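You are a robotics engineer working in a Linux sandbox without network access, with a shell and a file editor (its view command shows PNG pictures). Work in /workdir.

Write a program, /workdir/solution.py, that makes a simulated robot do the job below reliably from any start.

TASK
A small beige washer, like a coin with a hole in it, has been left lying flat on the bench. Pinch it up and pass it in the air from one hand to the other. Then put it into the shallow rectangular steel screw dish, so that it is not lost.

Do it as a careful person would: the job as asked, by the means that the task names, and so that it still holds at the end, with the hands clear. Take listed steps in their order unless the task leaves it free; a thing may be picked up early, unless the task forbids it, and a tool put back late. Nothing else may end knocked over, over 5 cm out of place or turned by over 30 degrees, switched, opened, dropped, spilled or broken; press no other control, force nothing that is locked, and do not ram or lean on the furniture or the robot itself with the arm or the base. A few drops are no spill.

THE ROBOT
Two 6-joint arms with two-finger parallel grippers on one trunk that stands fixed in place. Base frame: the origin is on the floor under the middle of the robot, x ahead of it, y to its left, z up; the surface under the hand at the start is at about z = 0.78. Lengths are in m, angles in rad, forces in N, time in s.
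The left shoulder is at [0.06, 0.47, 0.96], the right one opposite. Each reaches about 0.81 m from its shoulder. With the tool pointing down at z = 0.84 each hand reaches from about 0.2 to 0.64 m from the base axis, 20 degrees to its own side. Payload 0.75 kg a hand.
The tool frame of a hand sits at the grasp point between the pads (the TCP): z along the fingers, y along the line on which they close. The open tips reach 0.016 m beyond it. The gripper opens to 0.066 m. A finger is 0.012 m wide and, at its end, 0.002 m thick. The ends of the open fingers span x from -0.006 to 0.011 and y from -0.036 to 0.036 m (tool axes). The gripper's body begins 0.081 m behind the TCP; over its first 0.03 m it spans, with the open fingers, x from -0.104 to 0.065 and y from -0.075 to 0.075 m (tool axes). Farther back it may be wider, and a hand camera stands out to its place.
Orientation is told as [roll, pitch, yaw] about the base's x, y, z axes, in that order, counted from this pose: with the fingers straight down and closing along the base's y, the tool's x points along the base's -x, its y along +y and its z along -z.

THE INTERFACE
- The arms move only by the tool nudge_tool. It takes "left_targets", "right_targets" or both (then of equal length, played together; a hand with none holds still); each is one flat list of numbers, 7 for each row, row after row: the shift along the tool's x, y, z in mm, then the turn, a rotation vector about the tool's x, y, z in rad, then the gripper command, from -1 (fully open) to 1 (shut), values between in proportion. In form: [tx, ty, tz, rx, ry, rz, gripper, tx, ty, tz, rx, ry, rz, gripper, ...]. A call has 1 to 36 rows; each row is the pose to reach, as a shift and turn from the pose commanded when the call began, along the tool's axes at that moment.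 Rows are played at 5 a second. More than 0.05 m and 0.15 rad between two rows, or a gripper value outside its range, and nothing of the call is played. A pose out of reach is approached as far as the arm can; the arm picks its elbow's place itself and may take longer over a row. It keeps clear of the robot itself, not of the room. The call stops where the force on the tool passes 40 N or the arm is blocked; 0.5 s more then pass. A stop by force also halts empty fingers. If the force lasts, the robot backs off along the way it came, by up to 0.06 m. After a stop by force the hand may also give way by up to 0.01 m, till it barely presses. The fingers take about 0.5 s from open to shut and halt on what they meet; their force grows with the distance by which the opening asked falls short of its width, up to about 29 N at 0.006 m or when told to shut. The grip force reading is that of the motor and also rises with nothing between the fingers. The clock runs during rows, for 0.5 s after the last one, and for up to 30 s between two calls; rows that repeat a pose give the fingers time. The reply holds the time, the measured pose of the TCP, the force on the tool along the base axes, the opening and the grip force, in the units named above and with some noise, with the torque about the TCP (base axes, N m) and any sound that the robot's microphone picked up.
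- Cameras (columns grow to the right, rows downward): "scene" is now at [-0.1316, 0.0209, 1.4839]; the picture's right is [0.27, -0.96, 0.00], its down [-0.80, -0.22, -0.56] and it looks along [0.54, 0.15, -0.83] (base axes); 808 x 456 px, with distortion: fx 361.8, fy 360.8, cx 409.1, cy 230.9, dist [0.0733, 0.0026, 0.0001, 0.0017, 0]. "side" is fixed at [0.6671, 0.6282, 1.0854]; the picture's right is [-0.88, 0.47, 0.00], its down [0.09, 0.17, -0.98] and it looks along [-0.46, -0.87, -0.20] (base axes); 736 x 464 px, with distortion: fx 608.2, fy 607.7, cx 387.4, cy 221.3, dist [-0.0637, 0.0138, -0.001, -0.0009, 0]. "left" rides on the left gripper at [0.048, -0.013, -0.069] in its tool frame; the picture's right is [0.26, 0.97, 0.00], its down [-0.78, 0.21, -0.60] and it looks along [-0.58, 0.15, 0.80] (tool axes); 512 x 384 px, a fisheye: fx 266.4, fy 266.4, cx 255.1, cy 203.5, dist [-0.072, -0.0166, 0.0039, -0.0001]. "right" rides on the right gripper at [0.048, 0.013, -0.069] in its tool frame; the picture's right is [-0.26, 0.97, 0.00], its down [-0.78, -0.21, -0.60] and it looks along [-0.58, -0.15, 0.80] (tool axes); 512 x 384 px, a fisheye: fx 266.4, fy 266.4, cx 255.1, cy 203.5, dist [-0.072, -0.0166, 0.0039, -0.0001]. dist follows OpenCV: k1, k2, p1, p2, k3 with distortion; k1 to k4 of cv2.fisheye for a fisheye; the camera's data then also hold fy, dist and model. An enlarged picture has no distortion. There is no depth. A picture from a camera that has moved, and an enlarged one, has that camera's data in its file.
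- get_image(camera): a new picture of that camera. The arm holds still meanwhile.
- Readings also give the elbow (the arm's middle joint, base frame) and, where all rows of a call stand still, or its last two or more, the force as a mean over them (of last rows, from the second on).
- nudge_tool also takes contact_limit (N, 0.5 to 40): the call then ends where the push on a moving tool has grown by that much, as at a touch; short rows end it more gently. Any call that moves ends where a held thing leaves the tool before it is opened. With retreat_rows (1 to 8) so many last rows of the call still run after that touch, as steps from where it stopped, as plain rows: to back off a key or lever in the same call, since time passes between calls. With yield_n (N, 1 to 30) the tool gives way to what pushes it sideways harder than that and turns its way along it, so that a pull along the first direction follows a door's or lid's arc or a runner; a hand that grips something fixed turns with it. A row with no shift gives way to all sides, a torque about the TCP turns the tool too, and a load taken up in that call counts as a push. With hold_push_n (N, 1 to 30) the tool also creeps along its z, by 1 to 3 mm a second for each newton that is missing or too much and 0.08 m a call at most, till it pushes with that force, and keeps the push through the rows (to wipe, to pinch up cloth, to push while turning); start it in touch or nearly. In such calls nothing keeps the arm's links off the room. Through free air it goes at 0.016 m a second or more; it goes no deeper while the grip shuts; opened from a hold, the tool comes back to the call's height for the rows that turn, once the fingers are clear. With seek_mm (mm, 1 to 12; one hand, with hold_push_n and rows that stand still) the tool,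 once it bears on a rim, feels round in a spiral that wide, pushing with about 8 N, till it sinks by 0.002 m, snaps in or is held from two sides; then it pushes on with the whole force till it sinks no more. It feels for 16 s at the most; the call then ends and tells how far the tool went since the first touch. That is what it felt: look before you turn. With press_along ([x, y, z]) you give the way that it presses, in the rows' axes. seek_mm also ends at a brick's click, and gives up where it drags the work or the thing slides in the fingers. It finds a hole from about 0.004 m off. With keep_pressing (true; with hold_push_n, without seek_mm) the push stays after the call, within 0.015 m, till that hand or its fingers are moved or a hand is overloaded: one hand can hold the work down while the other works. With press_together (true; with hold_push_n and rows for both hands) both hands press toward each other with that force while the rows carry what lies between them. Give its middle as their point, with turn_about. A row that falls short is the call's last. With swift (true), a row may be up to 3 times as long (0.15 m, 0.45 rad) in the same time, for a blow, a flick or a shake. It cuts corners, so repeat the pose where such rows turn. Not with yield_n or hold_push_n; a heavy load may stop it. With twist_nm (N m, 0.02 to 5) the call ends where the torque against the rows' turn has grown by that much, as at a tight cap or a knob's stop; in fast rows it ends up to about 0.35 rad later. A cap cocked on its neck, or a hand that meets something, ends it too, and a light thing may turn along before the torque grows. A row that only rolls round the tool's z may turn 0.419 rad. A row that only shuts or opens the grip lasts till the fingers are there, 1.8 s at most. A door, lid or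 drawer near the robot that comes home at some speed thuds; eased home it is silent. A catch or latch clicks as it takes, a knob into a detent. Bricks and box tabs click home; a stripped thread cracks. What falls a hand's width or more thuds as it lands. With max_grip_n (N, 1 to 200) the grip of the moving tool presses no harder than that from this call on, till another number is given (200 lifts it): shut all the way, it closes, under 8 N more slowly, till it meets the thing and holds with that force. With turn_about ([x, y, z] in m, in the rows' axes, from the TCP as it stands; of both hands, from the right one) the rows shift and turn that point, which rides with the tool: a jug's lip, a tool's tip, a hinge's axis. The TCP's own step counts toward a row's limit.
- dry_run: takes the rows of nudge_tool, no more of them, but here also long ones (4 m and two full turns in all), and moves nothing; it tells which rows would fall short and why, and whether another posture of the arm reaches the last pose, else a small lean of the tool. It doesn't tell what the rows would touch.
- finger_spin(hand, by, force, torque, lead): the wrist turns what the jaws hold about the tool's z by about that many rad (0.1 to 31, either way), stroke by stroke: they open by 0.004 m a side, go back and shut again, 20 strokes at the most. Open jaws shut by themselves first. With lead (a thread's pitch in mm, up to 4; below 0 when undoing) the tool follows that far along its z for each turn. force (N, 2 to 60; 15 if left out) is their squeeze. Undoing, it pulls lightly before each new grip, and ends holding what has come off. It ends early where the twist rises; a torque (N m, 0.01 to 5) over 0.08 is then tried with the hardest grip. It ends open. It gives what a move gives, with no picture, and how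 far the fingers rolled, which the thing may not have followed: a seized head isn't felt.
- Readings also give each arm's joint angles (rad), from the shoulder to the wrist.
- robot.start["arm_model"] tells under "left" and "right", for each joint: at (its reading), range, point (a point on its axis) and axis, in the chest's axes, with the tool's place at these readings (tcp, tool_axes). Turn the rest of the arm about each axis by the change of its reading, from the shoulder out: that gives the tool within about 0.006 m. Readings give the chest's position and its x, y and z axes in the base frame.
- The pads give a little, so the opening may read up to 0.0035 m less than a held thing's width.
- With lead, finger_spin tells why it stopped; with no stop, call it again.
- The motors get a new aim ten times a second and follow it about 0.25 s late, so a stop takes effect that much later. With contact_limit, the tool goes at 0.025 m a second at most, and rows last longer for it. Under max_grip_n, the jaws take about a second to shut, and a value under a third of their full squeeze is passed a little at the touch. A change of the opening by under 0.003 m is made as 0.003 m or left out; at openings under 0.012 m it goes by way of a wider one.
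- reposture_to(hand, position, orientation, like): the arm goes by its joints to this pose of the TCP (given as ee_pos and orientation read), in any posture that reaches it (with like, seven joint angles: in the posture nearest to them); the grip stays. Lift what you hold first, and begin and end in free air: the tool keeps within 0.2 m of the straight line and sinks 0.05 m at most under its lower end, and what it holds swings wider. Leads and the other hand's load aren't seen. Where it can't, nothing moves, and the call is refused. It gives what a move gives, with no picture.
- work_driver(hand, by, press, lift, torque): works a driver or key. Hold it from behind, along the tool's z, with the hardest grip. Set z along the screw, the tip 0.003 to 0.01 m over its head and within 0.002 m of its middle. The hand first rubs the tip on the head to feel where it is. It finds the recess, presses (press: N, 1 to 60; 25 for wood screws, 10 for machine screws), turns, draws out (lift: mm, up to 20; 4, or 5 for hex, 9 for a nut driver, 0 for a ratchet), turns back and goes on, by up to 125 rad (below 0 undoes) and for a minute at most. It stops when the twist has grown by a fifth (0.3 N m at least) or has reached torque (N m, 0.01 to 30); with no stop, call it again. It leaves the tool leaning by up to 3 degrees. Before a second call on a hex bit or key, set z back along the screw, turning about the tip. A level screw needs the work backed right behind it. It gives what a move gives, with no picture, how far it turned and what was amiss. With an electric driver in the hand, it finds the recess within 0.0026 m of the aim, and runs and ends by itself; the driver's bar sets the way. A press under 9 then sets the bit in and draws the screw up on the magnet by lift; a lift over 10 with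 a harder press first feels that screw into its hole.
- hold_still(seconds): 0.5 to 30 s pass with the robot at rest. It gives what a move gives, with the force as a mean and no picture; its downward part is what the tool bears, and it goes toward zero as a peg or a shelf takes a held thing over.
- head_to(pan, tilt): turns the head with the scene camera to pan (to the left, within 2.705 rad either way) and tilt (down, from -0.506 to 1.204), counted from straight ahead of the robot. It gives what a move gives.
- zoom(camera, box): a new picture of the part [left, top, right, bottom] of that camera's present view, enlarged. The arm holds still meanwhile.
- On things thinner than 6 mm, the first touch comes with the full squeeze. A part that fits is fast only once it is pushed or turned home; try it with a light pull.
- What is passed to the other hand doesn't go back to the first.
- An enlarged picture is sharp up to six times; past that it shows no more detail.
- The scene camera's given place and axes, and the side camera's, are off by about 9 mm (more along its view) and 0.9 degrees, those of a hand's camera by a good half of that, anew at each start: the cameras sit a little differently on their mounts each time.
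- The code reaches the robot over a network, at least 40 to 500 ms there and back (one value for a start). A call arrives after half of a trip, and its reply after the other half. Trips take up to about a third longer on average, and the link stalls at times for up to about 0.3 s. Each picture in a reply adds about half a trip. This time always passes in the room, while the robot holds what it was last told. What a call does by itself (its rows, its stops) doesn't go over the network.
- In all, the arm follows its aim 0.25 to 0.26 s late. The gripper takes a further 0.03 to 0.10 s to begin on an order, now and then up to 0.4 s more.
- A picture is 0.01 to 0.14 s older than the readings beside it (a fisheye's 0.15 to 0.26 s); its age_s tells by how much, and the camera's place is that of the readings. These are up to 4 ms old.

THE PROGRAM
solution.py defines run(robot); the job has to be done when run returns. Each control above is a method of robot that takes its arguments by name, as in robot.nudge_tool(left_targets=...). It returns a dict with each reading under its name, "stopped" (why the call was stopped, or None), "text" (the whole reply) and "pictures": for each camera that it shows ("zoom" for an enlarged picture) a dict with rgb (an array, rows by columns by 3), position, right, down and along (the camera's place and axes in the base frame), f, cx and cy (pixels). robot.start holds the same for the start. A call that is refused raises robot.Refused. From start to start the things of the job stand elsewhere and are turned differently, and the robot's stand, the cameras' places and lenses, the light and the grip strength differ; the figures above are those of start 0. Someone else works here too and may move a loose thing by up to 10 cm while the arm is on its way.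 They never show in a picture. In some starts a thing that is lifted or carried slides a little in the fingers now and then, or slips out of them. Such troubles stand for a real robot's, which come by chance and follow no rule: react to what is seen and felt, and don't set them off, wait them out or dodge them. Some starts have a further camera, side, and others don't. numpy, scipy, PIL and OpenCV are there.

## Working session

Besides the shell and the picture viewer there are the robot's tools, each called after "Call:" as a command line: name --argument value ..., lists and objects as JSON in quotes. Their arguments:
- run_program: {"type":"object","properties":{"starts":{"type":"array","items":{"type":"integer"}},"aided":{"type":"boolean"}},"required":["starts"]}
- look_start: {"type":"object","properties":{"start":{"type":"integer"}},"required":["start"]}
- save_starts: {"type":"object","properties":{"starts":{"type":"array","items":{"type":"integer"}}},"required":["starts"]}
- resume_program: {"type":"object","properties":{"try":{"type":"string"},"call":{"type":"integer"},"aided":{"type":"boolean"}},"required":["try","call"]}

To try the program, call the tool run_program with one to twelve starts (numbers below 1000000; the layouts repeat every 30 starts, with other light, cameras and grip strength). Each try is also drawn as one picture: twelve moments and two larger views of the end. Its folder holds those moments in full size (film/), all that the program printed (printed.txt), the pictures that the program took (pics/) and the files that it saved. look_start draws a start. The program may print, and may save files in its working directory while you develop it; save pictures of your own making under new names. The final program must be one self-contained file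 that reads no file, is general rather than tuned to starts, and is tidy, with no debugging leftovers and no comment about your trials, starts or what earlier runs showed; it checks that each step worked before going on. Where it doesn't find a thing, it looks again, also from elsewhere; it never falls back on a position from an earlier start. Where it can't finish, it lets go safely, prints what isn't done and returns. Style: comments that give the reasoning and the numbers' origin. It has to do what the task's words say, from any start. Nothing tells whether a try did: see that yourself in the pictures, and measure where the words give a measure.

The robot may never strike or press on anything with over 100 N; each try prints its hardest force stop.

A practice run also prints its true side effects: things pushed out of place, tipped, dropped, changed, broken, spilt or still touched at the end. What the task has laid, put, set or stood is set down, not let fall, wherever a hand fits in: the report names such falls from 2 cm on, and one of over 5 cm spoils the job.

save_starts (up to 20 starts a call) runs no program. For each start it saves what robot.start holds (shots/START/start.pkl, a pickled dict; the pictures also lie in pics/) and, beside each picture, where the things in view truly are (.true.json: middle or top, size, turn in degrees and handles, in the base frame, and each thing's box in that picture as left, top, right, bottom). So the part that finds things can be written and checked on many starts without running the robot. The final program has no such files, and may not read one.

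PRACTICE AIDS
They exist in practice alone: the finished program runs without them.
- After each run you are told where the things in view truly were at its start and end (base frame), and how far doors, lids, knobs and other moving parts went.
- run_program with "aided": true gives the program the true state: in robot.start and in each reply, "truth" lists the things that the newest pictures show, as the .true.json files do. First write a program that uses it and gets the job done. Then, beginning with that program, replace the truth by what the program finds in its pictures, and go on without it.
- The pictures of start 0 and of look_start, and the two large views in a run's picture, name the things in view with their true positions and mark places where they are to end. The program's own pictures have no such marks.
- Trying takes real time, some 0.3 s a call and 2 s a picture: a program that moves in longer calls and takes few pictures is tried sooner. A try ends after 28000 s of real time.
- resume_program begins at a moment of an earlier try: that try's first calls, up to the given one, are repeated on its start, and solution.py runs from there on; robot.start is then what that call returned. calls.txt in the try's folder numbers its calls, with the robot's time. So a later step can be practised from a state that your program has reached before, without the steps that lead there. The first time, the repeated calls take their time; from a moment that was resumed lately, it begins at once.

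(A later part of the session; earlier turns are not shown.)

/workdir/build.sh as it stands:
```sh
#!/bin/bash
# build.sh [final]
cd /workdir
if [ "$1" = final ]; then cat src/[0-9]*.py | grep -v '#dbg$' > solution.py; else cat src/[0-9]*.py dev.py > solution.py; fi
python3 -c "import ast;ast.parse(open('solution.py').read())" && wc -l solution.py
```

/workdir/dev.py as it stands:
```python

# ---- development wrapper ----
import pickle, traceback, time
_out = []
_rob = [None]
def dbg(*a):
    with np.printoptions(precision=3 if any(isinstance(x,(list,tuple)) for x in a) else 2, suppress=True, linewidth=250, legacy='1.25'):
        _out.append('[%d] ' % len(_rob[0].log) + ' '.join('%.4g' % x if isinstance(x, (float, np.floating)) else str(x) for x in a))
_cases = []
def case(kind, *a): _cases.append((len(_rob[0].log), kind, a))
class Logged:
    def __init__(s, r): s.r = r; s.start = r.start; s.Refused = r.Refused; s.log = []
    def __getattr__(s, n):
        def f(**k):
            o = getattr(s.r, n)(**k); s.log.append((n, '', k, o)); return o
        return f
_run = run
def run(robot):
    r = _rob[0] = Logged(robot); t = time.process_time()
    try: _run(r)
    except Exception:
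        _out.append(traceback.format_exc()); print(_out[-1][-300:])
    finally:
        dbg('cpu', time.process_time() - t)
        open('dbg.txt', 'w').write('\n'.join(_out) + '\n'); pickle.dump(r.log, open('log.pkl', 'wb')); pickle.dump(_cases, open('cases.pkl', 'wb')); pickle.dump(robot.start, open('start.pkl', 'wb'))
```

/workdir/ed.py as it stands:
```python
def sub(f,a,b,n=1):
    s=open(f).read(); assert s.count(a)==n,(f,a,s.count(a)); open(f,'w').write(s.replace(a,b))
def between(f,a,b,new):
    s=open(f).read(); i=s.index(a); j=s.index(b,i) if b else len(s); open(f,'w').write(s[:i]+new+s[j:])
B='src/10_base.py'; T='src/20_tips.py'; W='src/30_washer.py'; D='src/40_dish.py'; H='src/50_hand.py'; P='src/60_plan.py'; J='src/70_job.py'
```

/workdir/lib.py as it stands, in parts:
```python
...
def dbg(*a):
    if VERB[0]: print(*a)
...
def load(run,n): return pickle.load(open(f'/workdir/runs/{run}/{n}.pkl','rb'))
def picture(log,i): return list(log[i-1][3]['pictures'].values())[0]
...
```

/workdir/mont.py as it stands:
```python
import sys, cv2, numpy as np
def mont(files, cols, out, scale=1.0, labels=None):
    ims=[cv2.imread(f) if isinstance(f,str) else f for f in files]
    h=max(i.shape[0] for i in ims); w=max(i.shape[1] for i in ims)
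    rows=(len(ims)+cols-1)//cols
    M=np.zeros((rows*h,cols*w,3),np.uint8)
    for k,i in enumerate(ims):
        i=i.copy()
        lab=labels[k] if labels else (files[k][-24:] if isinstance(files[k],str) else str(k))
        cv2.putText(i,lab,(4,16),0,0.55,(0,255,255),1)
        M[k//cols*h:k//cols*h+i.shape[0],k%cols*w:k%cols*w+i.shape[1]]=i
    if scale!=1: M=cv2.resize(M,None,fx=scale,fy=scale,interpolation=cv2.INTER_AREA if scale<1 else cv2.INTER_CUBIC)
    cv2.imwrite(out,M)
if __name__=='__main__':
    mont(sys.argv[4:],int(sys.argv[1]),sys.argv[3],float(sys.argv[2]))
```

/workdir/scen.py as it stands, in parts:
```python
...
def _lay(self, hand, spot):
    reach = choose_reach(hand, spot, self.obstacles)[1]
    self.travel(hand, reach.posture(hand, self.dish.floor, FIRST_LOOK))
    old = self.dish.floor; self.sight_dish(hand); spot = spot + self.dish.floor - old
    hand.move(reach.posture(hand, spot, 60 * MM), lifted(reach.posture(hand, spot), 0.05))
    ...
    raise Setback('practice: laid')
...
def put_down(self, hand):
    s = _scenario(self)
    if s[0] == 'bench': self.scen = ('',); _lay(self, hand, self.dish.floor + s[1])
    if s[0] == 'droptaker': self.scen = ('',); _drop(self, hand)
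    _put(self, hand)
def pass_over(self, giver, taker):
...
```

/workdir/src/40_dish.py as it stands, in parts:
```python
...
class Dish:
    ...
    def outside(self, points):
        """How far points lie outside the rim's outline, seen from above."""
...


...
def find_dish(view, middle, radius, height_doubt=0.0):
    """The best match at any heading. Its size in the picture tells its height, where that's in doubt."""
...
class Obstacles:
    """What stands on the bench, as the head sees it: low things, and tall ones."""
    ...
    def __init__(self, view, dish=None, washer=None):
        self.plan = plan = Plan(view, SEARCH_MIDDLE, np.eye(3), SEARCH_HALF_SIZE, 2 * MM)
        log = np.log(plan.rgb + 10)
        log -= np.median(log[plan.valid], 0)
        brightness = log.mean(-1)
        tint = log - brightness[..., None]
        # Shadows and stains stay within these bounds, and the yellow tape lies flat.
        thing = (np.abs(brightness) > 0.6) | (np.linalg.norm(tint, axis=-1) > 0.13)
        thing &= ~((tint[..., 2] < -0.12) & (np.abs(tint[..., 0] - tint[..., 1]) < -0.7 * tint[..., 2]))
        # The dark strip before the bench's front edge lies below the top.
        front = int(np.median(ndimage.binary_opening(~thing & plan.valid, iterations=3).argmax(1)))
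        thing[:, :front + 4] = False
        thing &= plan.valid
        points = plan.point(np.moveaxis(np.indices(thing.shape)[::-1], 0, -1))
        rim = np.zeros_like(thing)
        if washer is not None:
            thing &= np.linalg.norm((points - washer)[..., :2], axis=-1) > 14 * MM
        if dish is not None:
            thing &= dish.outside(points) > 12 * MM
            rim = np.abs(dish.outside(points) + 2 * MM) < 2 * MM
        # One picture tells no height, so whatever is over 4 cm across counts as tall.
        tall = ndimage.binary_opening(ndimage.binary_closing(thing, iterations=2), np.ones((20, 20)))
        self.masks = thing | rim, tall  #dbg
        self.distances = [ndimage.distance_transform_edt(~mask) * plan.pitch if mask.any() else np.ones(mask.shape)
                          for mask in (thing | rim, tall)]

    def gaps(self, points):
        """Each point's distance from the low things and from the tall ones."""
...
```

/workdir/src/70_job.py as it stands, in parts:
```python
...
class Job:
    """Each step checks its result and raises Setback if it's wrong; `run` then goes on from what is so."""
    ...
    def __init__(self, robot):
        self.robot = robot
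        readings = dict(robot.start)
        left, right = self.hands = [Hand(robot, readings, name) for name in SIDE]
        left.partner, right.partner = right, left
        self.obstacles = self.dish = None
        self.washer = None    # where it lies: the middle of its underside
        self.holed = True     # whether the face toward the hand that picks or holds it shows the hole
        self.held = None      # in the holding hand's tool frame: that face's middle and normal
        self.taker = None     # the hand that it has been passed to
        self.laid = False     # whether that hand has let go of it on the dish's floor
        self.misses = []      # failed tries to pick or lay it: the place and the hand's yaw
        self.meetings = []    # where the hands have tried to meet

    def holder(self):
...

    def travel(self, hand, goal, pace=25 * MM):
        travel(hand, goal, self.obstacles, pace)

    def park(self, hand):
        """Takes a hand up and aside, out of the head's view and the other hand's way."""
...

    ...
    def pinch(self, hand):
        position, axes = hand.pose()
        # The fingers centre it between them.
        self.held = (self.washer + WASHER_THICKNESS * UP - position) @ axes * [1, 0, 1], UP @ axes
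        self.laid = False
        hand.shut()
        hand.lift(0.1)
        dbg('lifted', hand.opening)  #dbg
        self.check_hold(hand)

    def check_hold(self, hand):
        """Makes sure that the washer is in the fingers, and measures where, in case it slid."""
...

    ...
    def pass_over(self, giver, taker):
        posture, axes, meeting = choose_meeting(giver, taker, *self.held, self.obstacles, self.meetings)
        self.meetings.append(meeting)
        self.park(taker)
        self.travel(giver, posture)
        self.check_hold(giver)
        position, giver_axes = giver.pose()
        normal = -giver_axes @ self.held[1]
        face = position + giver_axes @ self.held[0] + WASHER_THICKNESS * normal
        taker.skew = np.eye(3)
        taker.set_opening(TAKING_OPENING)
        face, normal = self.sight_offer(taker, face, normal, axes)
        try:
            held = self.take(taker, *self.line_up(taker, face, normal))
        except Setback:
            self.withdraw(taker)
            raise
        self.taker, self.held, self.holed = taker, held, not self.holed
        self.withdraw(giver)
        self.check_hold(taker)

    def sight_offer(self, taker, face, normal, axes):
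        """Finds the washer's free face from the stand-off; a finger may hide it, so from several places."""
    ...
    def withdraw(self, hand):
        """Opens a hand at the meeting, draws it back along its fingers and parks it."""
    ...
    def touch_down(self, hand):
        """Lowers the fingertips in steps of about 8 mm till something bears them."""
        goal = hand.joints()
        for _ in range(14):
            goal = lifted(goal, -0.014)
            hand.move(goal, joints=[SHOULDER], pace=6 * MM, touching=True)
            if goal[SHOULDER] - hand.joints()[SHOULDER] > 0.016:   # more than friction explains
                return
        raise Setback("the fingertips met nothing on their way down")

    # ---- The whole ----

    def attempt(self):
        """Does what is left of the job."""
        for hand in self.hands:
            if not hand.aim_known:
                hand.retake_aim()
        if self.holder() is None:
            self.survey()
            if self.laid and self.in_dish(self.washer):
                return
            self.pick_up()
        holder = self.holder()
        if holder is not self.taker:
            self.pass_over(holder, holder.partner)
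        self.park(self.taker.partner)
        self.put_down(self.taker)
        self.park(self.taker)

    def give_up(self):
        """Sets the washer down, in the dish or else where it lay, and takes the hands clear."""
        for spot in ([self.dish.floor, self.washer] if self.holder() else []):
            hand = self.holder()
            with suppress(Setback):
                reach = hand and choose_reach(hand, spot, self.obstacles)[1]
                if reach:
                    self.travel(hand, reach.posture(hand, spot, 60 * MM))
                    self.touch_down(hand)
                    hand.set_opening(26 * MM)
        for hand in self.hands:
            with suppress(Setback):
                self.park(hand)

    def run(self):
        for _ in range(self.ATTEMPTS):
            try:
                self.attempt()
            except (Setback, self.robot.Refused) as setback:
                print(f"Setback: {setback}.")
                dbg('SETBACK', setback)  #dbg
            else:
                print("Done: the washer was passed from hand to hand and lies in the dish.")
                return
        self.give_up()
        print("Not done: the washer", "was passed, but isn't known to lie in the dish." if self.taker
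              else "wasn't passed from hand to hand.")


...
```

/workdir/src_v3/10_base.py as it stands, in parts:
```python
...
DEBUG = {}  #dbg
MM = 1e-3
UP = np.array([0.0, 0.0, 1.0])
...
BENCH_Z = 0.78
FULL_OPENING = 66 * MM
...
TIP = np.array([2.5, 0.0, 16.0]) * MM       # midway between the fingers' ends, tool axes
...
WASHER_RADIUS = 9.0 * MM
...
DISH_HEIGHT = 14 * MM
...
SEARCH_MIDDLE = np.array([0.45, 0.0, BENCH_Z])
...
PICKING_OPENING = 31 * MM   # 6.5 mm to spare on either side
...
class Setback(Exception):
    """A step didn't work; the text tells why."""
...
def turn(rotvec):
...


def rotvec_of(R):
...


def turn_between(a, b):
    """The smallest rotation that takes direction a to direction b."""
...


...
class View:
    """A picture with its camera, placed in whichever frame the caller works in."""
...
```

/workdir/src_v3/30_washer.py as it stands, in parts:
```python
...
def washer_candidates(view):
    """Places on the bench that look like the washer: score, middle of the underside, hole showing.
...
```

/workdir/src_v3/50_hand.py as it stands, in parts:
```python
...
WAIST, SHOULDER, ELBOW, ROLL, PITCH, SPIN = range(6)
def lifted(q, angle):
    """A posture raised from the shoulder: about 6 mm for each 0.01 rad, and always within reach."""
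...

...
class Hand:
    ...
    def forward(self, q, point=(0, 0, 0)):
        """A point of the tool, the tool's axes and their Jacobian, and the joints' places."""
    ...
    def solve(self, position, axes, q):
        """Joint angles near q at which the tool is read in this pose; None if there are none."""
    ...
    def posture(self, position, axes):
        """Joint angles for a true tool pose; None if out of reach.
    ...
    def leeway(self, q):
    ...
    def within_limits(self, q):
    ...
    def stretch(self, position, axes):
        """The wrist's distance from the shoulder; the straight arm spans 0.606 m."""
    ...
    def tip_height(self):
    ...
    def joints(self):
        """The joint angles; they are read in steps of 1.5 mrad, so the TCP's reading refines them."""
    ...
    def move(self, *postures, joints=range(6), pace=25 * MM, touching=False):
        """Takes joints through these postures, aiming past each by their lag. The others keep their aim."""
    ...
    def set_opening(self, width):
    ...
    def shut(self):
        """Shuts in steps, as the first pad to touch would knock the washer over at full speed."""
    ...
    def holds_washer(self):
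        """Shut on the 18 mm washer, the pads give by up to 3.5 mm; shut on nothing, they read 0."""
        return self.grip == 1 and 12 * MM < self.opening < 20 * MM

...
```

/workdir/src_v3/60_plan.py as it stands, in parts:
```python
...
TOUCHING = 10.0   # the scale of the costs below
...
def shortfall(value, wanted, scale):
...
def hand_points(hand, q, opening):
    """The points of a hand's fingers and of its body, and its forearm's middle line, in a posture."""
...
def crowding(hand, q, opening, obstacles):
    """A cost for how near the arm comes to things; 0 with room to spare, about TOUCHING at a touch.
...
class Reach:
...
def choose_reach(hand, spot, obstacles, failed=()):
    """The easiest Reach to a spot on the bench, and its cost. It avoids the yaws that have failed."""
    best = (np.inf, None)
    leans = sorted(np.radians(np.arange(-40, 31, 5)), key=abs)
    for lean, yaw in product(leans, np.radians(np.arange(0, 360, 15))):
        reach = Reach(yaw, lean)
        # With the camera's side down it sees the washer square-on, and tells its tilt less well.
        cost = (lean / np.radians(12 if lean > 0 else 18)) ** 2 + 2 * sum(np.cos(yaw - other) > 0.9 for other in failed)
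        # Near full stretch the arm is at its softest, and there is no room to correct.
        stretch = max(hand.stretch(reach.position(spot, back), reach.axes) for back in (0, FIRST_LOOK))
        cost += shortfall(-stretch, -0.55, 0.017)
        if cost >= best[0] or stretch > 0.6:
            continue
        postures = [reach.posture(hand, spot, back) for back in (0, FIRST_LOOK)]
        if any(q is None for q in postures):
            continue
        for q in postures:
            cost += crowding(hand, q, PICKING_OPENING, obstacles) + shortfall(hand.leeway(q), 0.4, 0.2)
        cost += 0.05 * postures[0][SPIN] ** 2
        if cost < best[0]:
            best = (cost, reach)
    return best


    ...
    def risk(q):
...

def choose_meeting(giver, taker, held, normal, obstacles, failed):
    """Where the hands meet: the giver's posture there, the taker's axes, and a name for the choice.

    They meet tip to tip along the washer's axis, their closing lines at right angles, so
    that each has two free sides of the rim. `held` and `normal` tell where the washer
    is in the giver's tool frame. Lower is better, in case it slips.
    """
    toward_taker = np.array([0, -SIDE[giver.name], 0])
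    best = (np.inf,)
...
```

```bash
cd /workdir && python3 - <<'E'
from ed import *
sub(D,'axis=-1) > 14 * MM','axis=-1) > WASHER_RADIUS + 1.5 * MM')
sub(P,'''        cost += 0.05 * postures[0][SPIN] ** 2
''','''        # Whatever else lay between the fingertips would be pinched along with the washer.
        between = spot + np.linspace(-0.5, 0.5, 11)[:, None] * PICKING_OPENING * reach.axes[:, 1]
        cost += shortfall(obstacles.gaps(between)[0].min(), 6 * MM, 0.9 * MM) + 0.05 * postures[0][SPIN] ** 2
''')
between(P,'def travel(','def choose_meeting(','''def risk(hand, q, obstacles):
    """The crowding of an arm on its way, where the other hand and the bench count too."""
    own, other = hand_points(hand, q, hand.opening), hand_points(hand.partner, hand.partner.joints(), FULL_OPENING)
    return (crowding(hand, q, hand.opening, obstacles) + shortfall(own[0][:, 2].min(), BENCH_Z + 50 * MM, 15 * MM)
            + shortfall(cdist(np.concatenate(own), np.concatenate(other)).min(), 60 * MM, 18 * MM))


def travel(hand, goal, obstacles, pace=25 * MM):
    """Moves to a posture, lifted from the shoulder on the way by as little as keeps it clear."""
    if goal is None:
        raise Setback(f"the {hand.name} arm can't reach where it has to go")
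    if hand.tip_height() < 50 * MM:
        hand.lift(0.12)
    start, ways = hand.joints(), []
    for lift in (0.0, 0.1, 0.2, 0.35, 0.5):
        corners = [start, hand.within_limits(lifted(start, lift)), hand.within_limits(lifted(goal, lift)), goal]
        path = np.concatenate([np.linspace(a, b, int(np.abs(b - a).max() / 0.08) + 2) for a, b in zip(corners, corners[1:])])
        ways.append((max(risk(hand, q, obstacles) for q in path) + lift, corners[1:] if lift else [goal]))
    cost, way = min(ways, key=lambda way: way[0])
    dbg('  travel', hand.name, [round(w[0], 1) for w in ways], 'ends', risk(hand, start, obstacles), risk(hand, goal, obstacles), goal)  #dbg
    if cost > risk(hand, start, obstacles) + 0.7 * TOUCHING:
        raise Setback(f"there is no clear way for the {hand.name} arm")
    hand.move(*way, pace=pace)


def righting(hand, q, obstacles):
    """Postures that turn a hand about its fingertips, from q toward pointing down, as far as there is room.

    The washer is carried that way, since one that falls flat stays put and one that falls on edge rolls off.
    """
    place, axes = hand.forward(q, TIP)[:2]
    step, way = turn(rotvec_of(turn_between(axes[:, 2], -UP)) / 6), [q]
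    for _ in range(6):
        axes = step @ axes
        q = hand.solve(place - axes @ TIP, axes, q)
        if (q is None or hand.leeway(q) < 0.1 or q[PITCH] < 0.3 or hand.stretch(place - axes @ TIP, axes) > 0.59
                or risk(hand, q, obstacles) > 0.3 * TOUCHING):
            break
        way.append(q)
    dbg('  righting', hand.name, len(way), way[-1])  #dbg
    return way


''')
sub(H,'''        """Shut on the 18 mm washer, the pads give by up to 3.5 mm; shut on nothing, they read 0."""
        return self.grip == 1 and 12 * MM < self.opening < 20 * MM''','''        """Shut on the washer alone, the opening reads its width less the pads' give of up to 3.5 mm."""
        return self.grip == 1 and 0 < 2 * WASHER_RADIUS - self.opening < 4 * MM''')
sub(J,'''        hand.shut()
        hand.lift(0.1)
''','''        hand.shut()
        if not hand.holds_washer():
            hand.set_opening(PICKING_OPENING)
            raise Setback("the fingers shut on nothing, or on more than the washer")
        hand.lift(0.1)
''')
sub(J,'''        self.travel(giver, posture)
        self.check_hold(giver)
''','''        way = righting(giver, posture, self.obstacles)[::-1]
        self.travel(giver, way[0])
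        giver.move(*way)
        self.check_hold(giver)
''')
sub(J,'''        self.withdraw(giver)
        self.check_hold(taker)
''','''        self.withdraw(giver)
        taker.move(*righting(taker, taker.joints(), self.obstacles))
        self.check_hold(taker)
''')
sub(J,'''        self.laid = False
        hand.shut()''','''        self.laid, self.meetings = False, []
        hand.shut()''')
sub(J,"# where the hands have tried to meet","# where the hands have tried to meet since it was picked up")
sub(J,'''        if holder is not self.taker:
            self.pass_over(holder, holder.partner)
''','''        if holder is not self.taker:
            if len(self.meetings) >= 3:
                self.put_back(holder)
                raise Setback("the washer was put back, to be gripped anew")
            self.pass_over(holder, holder.partner)
''')
between(J,'    def give_up(self):','    def run(self):','''    def give_up(self):
        """Sets the washer down, if it's held, and takes the hands clear."""
        with suppress(Setback):
            if self.holder():
                self.put_back(self.holder())
        for hand in self.hands:
            with suppress(Setback):
                self.park(hand)

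''')
sub(J,'''    # ---- The whole ----
''','''    def put_back(self, hand):
        """Sets the washer down on a clear part of the bench, as near to the robot's middle as there is one."""
        spots = np.array([[x, y, BENCH_Z] for x, y in product(np.arange(0.3, 0.45, 0.02), np.arange(-0.1, 0.11, 0.02))])
        spot = spots[np.argmax(np.minimum(self.obstacles.gaps(spots)[0], self.dish.outside(spots)) - 0.2 * np.abs(spots[:, 1]))]
        reach = choose_reach(hand, spot, self.obstacles)[1]
        self.park(hand.partner)
        self.travel(hand, reach and reach.posture(hand, spot, 60 * MM))
        self.touch_down(hand)
        hand.set_opening(PICKING_OPENING)

    # ---- The whole ----
''')
s=open('scen.py').read()
s=s.replace("""    if s[0] == 'bench': self.scen = ('',); _lay(self, hand, self.dish.floor + s[1])""","""    if s[0] == 'bench': self.scen = ('',); self.put_back(hand); raise Setback('practice: put back')""")
open('scen.py','w').write(s)
E
cat > t_right.py <<'E'
from lib import *
class R: pass
for run in sorted(os.path.basename(d) for d in glob.glob('runs/01[45]*')):
    L=load(run,'log')
    if len(L)<5: continue
    r=R(); r.start=load(run,'start'); job=Job(r); rd=job.hands[0].readings
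    for n,_,k,o in L[:3]: rd.update(o)
    v=View(picture(L,5)); dish=find_dish(v,SEARCH_MIDDLE+DISH_HEIGHT*UP,0.26); O=Obstacles(v,dish,washer_candidates(v)[0][1]); out=[]
    for g in job.hands:
        q,axes,m=choose_meeting(g,g.partner,TIP-[0,0,3e-3],turn([0,0.15,0])@-UP,O,[])
        w=righting(g,q,O); qt=g.partner.posture(g.forward(q,TIP)[0]-axes@TIP,axes); wt=righting(g.partner,qt,O)
        out.append('%s %s g%d t%d jump %.2f'%(g.name,np.round(DEBUG['meeting'],2),len(w),len(wt),max(np.abs(np.diff(np.array(x+x[-1:]),axis=0)).max() for x in (w,wt))))
    print(run,*out)
E
python3 t_right.py
```

```text
014_start10 left [ 2.16  0.27  0.33  0.12 -1.  ] g7 t3 jump 0.71 right [1.69 0.19 0.33 0.12 1.  ] g3 t7 jump 0.58
014_start17 left [1.8  0.19 0.28 0.16 1.  ] g5 t4 jump 0.91 right [ 1.7   0.19  0.28  0.08 -1.  ] g6 t4 jump 1.02
014_start23 left [1.33 0.16 0.28 0.12 1.  ] g5 t5 jump 0.82 right [ 1.31  0.16  0.33  0.12 -1.  ] g5 t5 jump 0.93
014_start25 left [1.28 0.16 0.28 0.08 1.  ] g5 t6 jump 0.85 right [ 1.31  0.16  0.33  0.12 -1.  ] g5 t5 jump 0.93
014_start4 left [ 1.29  0.16  0.28  0.   -1.  ] g7 t4 jump 0.91 right [ 1.41  0.16  0.28  0.04 -1.  ] g6 t4 jump 0.91
015_start11 left [1.84 0.23 0.28 0.16 1.  ] g5 t4 jump 0.91 right [ 1.81  0.19  0.28  0.08 -1.  ] g6 t4 jump 1.02
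015_start12 left [1.61 0.19 0.28 0.16 1.  ] g5 t4 jump 0.91 right [1.59 0.16 0.28 0.12 1.  ] g3 t7 jump 0.66
015_start14 left [2.16 0.27 0.28 0.12 1.  ] g4 t4 jump 0.84 right [2.16 0.27 0.28 0.12 1.  ] g3 t7 jump 0.59
015_start16 left [1.84 0.23 0.28 0.16 1.  ] g5 t4 jump 0.91 right [ 1.81  0.19  0.33  0.16 -1.  ] g4 t5 jump 0.95
015_start19 left [1.61 0.19 0.28 0.16 1.  ] g5 t4 jump 0.91 right [ 1.54  0.19  0.33  0.12 -1.  ] g4 t5 jump 0.93
015_start27 left [2.05 0.23 0.28 0.16 1.  ] g5 t4 jump 0.91 right [1.93 0.23 0.28 0.16 1.  ] g3 t7 jump 0.65
015_start5 left [1.69 0.19 0.28 0.16 1.  ] g5 t4 jump 0.91 right [ 1.65  0.19  0.28  0.08 -1.  ] g6 t4 jump 1.02
015_start6 left [1.74 0.19 0.28 0.16 1.  ] g5 t4 jump 0.91 right [1.74 0.19 0.28 0.16 1.  ] g3 t7 jump 0.69
```

```bash
cd /workdir && cat > t_right.py <<'E'
from lib import *
class R: pass
def prof(h,qs):
    path=np.concatenate([np.linspace(a,b,30) for a,b in zip(qs,qs[1:])]); F=[h.forward(q,TIP) for q in path]
    p=np.array([f[0] for f in F]); t=np.degrees(np.arccos(-np.array([f[1][2,2] for f in F]))); d=np.linalg.norm(np.diff(p,axis=0),axis=1)
    return '%2.0f/%2.0f/%2.0f'%(d.sum()*100,d[t[1:]>40].sum()*100,d[t[1:]>60].sum()*100)
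for run in sorted(os.path.basename(d) for d in glob.glob('runs/01[45]*'))[:9]:
    L=load(run,'log')
    if len(L)<5: continue
    r=R(); r.start=load(run,'start'); job=Job(r); rd=job.hands[0].readings
    for n,_,k,o in L[:3]: rd.update(o)
    v=View(picture(L,5)); dish=find_dish(v,SEARCH_MIDDLE+DISH_HEIGHT*UP,0.26); W=washer_candidates(v)[0][1]; O=Obstacles(v,dish,W)
    for g in job.hands:
        reach=choose_reach(g,W,O)[1]
        if not reach: continue
        q0=lifted(reach.posture(g,W),0.2)
        q,axes,m=choose_meeting(g,g.partner,TIP-[0,0,3e-3],UP@reach.axes,O,[])
        w=righting(g,q,O)
        print(run[4:],g.name,np.round(DEBUG['meeting'][1:],2),'direct',prof(g,[q0,q]),'|',*[prof(g,[q0]+w[:k][::-1]) for k in range(2,len(w)+1)],'jumps',np.abs(np.diff(np.array(w),axis=0)).max(1).round(1))
E
python3 t_right.py
```

```text
start10 left [ 0.27  0.33  0.12 -1.  ] direct 27/15/ 8 | 25/14/ 5 26/11/ 2 27/ 3/ 2 27/ 3/ 2 27/ 3/ 2 28/ 3/ 2 jumps [0.5 0.5 0.4 0.2 0.3 0.3]
start10 right [0.16 0.28 0.12 1.  ] direct 25/15/ 2 | 24/13/ 0 24/ 8/ 0 jumps [0.3 0.3]
start17 left [0.19 0.28 0.16 1.  ] direct 35/31/ 4 | 34/27/ 0 35/15/ 0 35/ 7/ 0 35/ 6/ 0 35/ 5/ 0 35/ 3/ 0 jumps [0.2 0.2 0.2 0.2 0.2 0.2]
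start17 right [ 0.23  0.28  0.16 -1.  ] direct 40/22/14 | 37/18/11 36/16/ 6 38/12/ 4 jumps [0.4 0.7 0.6]
start23 left [0.16 0.28 0.12 1.  ] direct 28/13/ 8 | 25/10/ 4 24/ 8/ 1 24/ 2/ 1 25/ 2/ 1 jumps [0.3 0.4 0.4 0.4]
start23 right [0.16 0.28 0.12 1.  ] direct 34/20/14 | 28/16/ 9 24/12/ 4 jumps [0.3 0.8]
start25 left [0.16 0.28 0.08 1.  ] direct 29/12/ 5 | 27/11/ 3 27/ 9/ 1 27/ 2/ 1 28/ 2/ 1 jumps [0.3 0.4 0.4 0.4]
start25 right [0.16 0.28 0.04 1.  ] direct 28/16/ 2 | 27/14/ 0 26/ 8/ 0 26/ 6/ 0 26/ 6/ 0 jumps [0.2 0.3 0.2 0.2]
start4 left [ 0.16  0.28  0.   -1.  ] direct 27/17/11 | 22/13/ 8 17/10/ 2 15/ 6/ 2 16/ 6/ 2 17/ 6/ 2 17/ 6/ 2 jumps [0.4 0.7 0.9 0.4 0.3 0.4]
start4 right [ 0.16  0.28  0.04 -1.  ] direct 29/16/11 | 23/12/ 7 17/ 8/ 2 16/ 7/ 2 17/ 6/ 2 17/ 6/ 2 jumps [0.3 0.8 0.9 0.3 0.4]
start11 left [ 0.23  0.28  0.16 -1.  ] direct 28/16/11 | 23/12/ 6 21/ 9/ 2 21/ 5/ 2 22/ 3/ 2 23/ 3/ 2 23/ 3/ 2 jumps [0.3 0.4 0.5 0.4 0.3 0.3]
start11 right [0.19 0.28 0.16 1.  ] direct 19/11/ 6 | 15/ 8/ 3 14/ 7/ 2 jumps [0.5 0.5]
start12 left [0.19 0.28 0.16 1.  ] direct 39/39/ 2 | 39/39/ 0 39/18/ 0 39/12/ 0 39/10/ 0 38/ 8/ 0 38/ 7/ 0 jumps [0.2 0.2 0.2 0.2 0.2 0.2]
start12 right [ 0.27  0.28  0.12 -1.  ] direct 45/26/18 | 41/22/14 39/17/ 7 40/12/ 3 jumps [0.4 0.5 0.6]
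start14 left [ 0.27  0.28  0.12 -1.  ] direct 28/17/12 | 24/14/ 8 23/11/ 2 24/ 6/ 2 24/ 3/ 2 25/ 3/ 2 25/ 3/ 2 jumps [0.4 0.5 0.5 0.3 0.3 0.3]
start14 right [0.27 0.28 0.08 1.  ] direct 24/15/10 | 20/12/ 5 19/10/ 2 jumps [0.5 0.6]
```

```bash
cd /workdir && ./build.sh
```

```text
1387 solution.py
```

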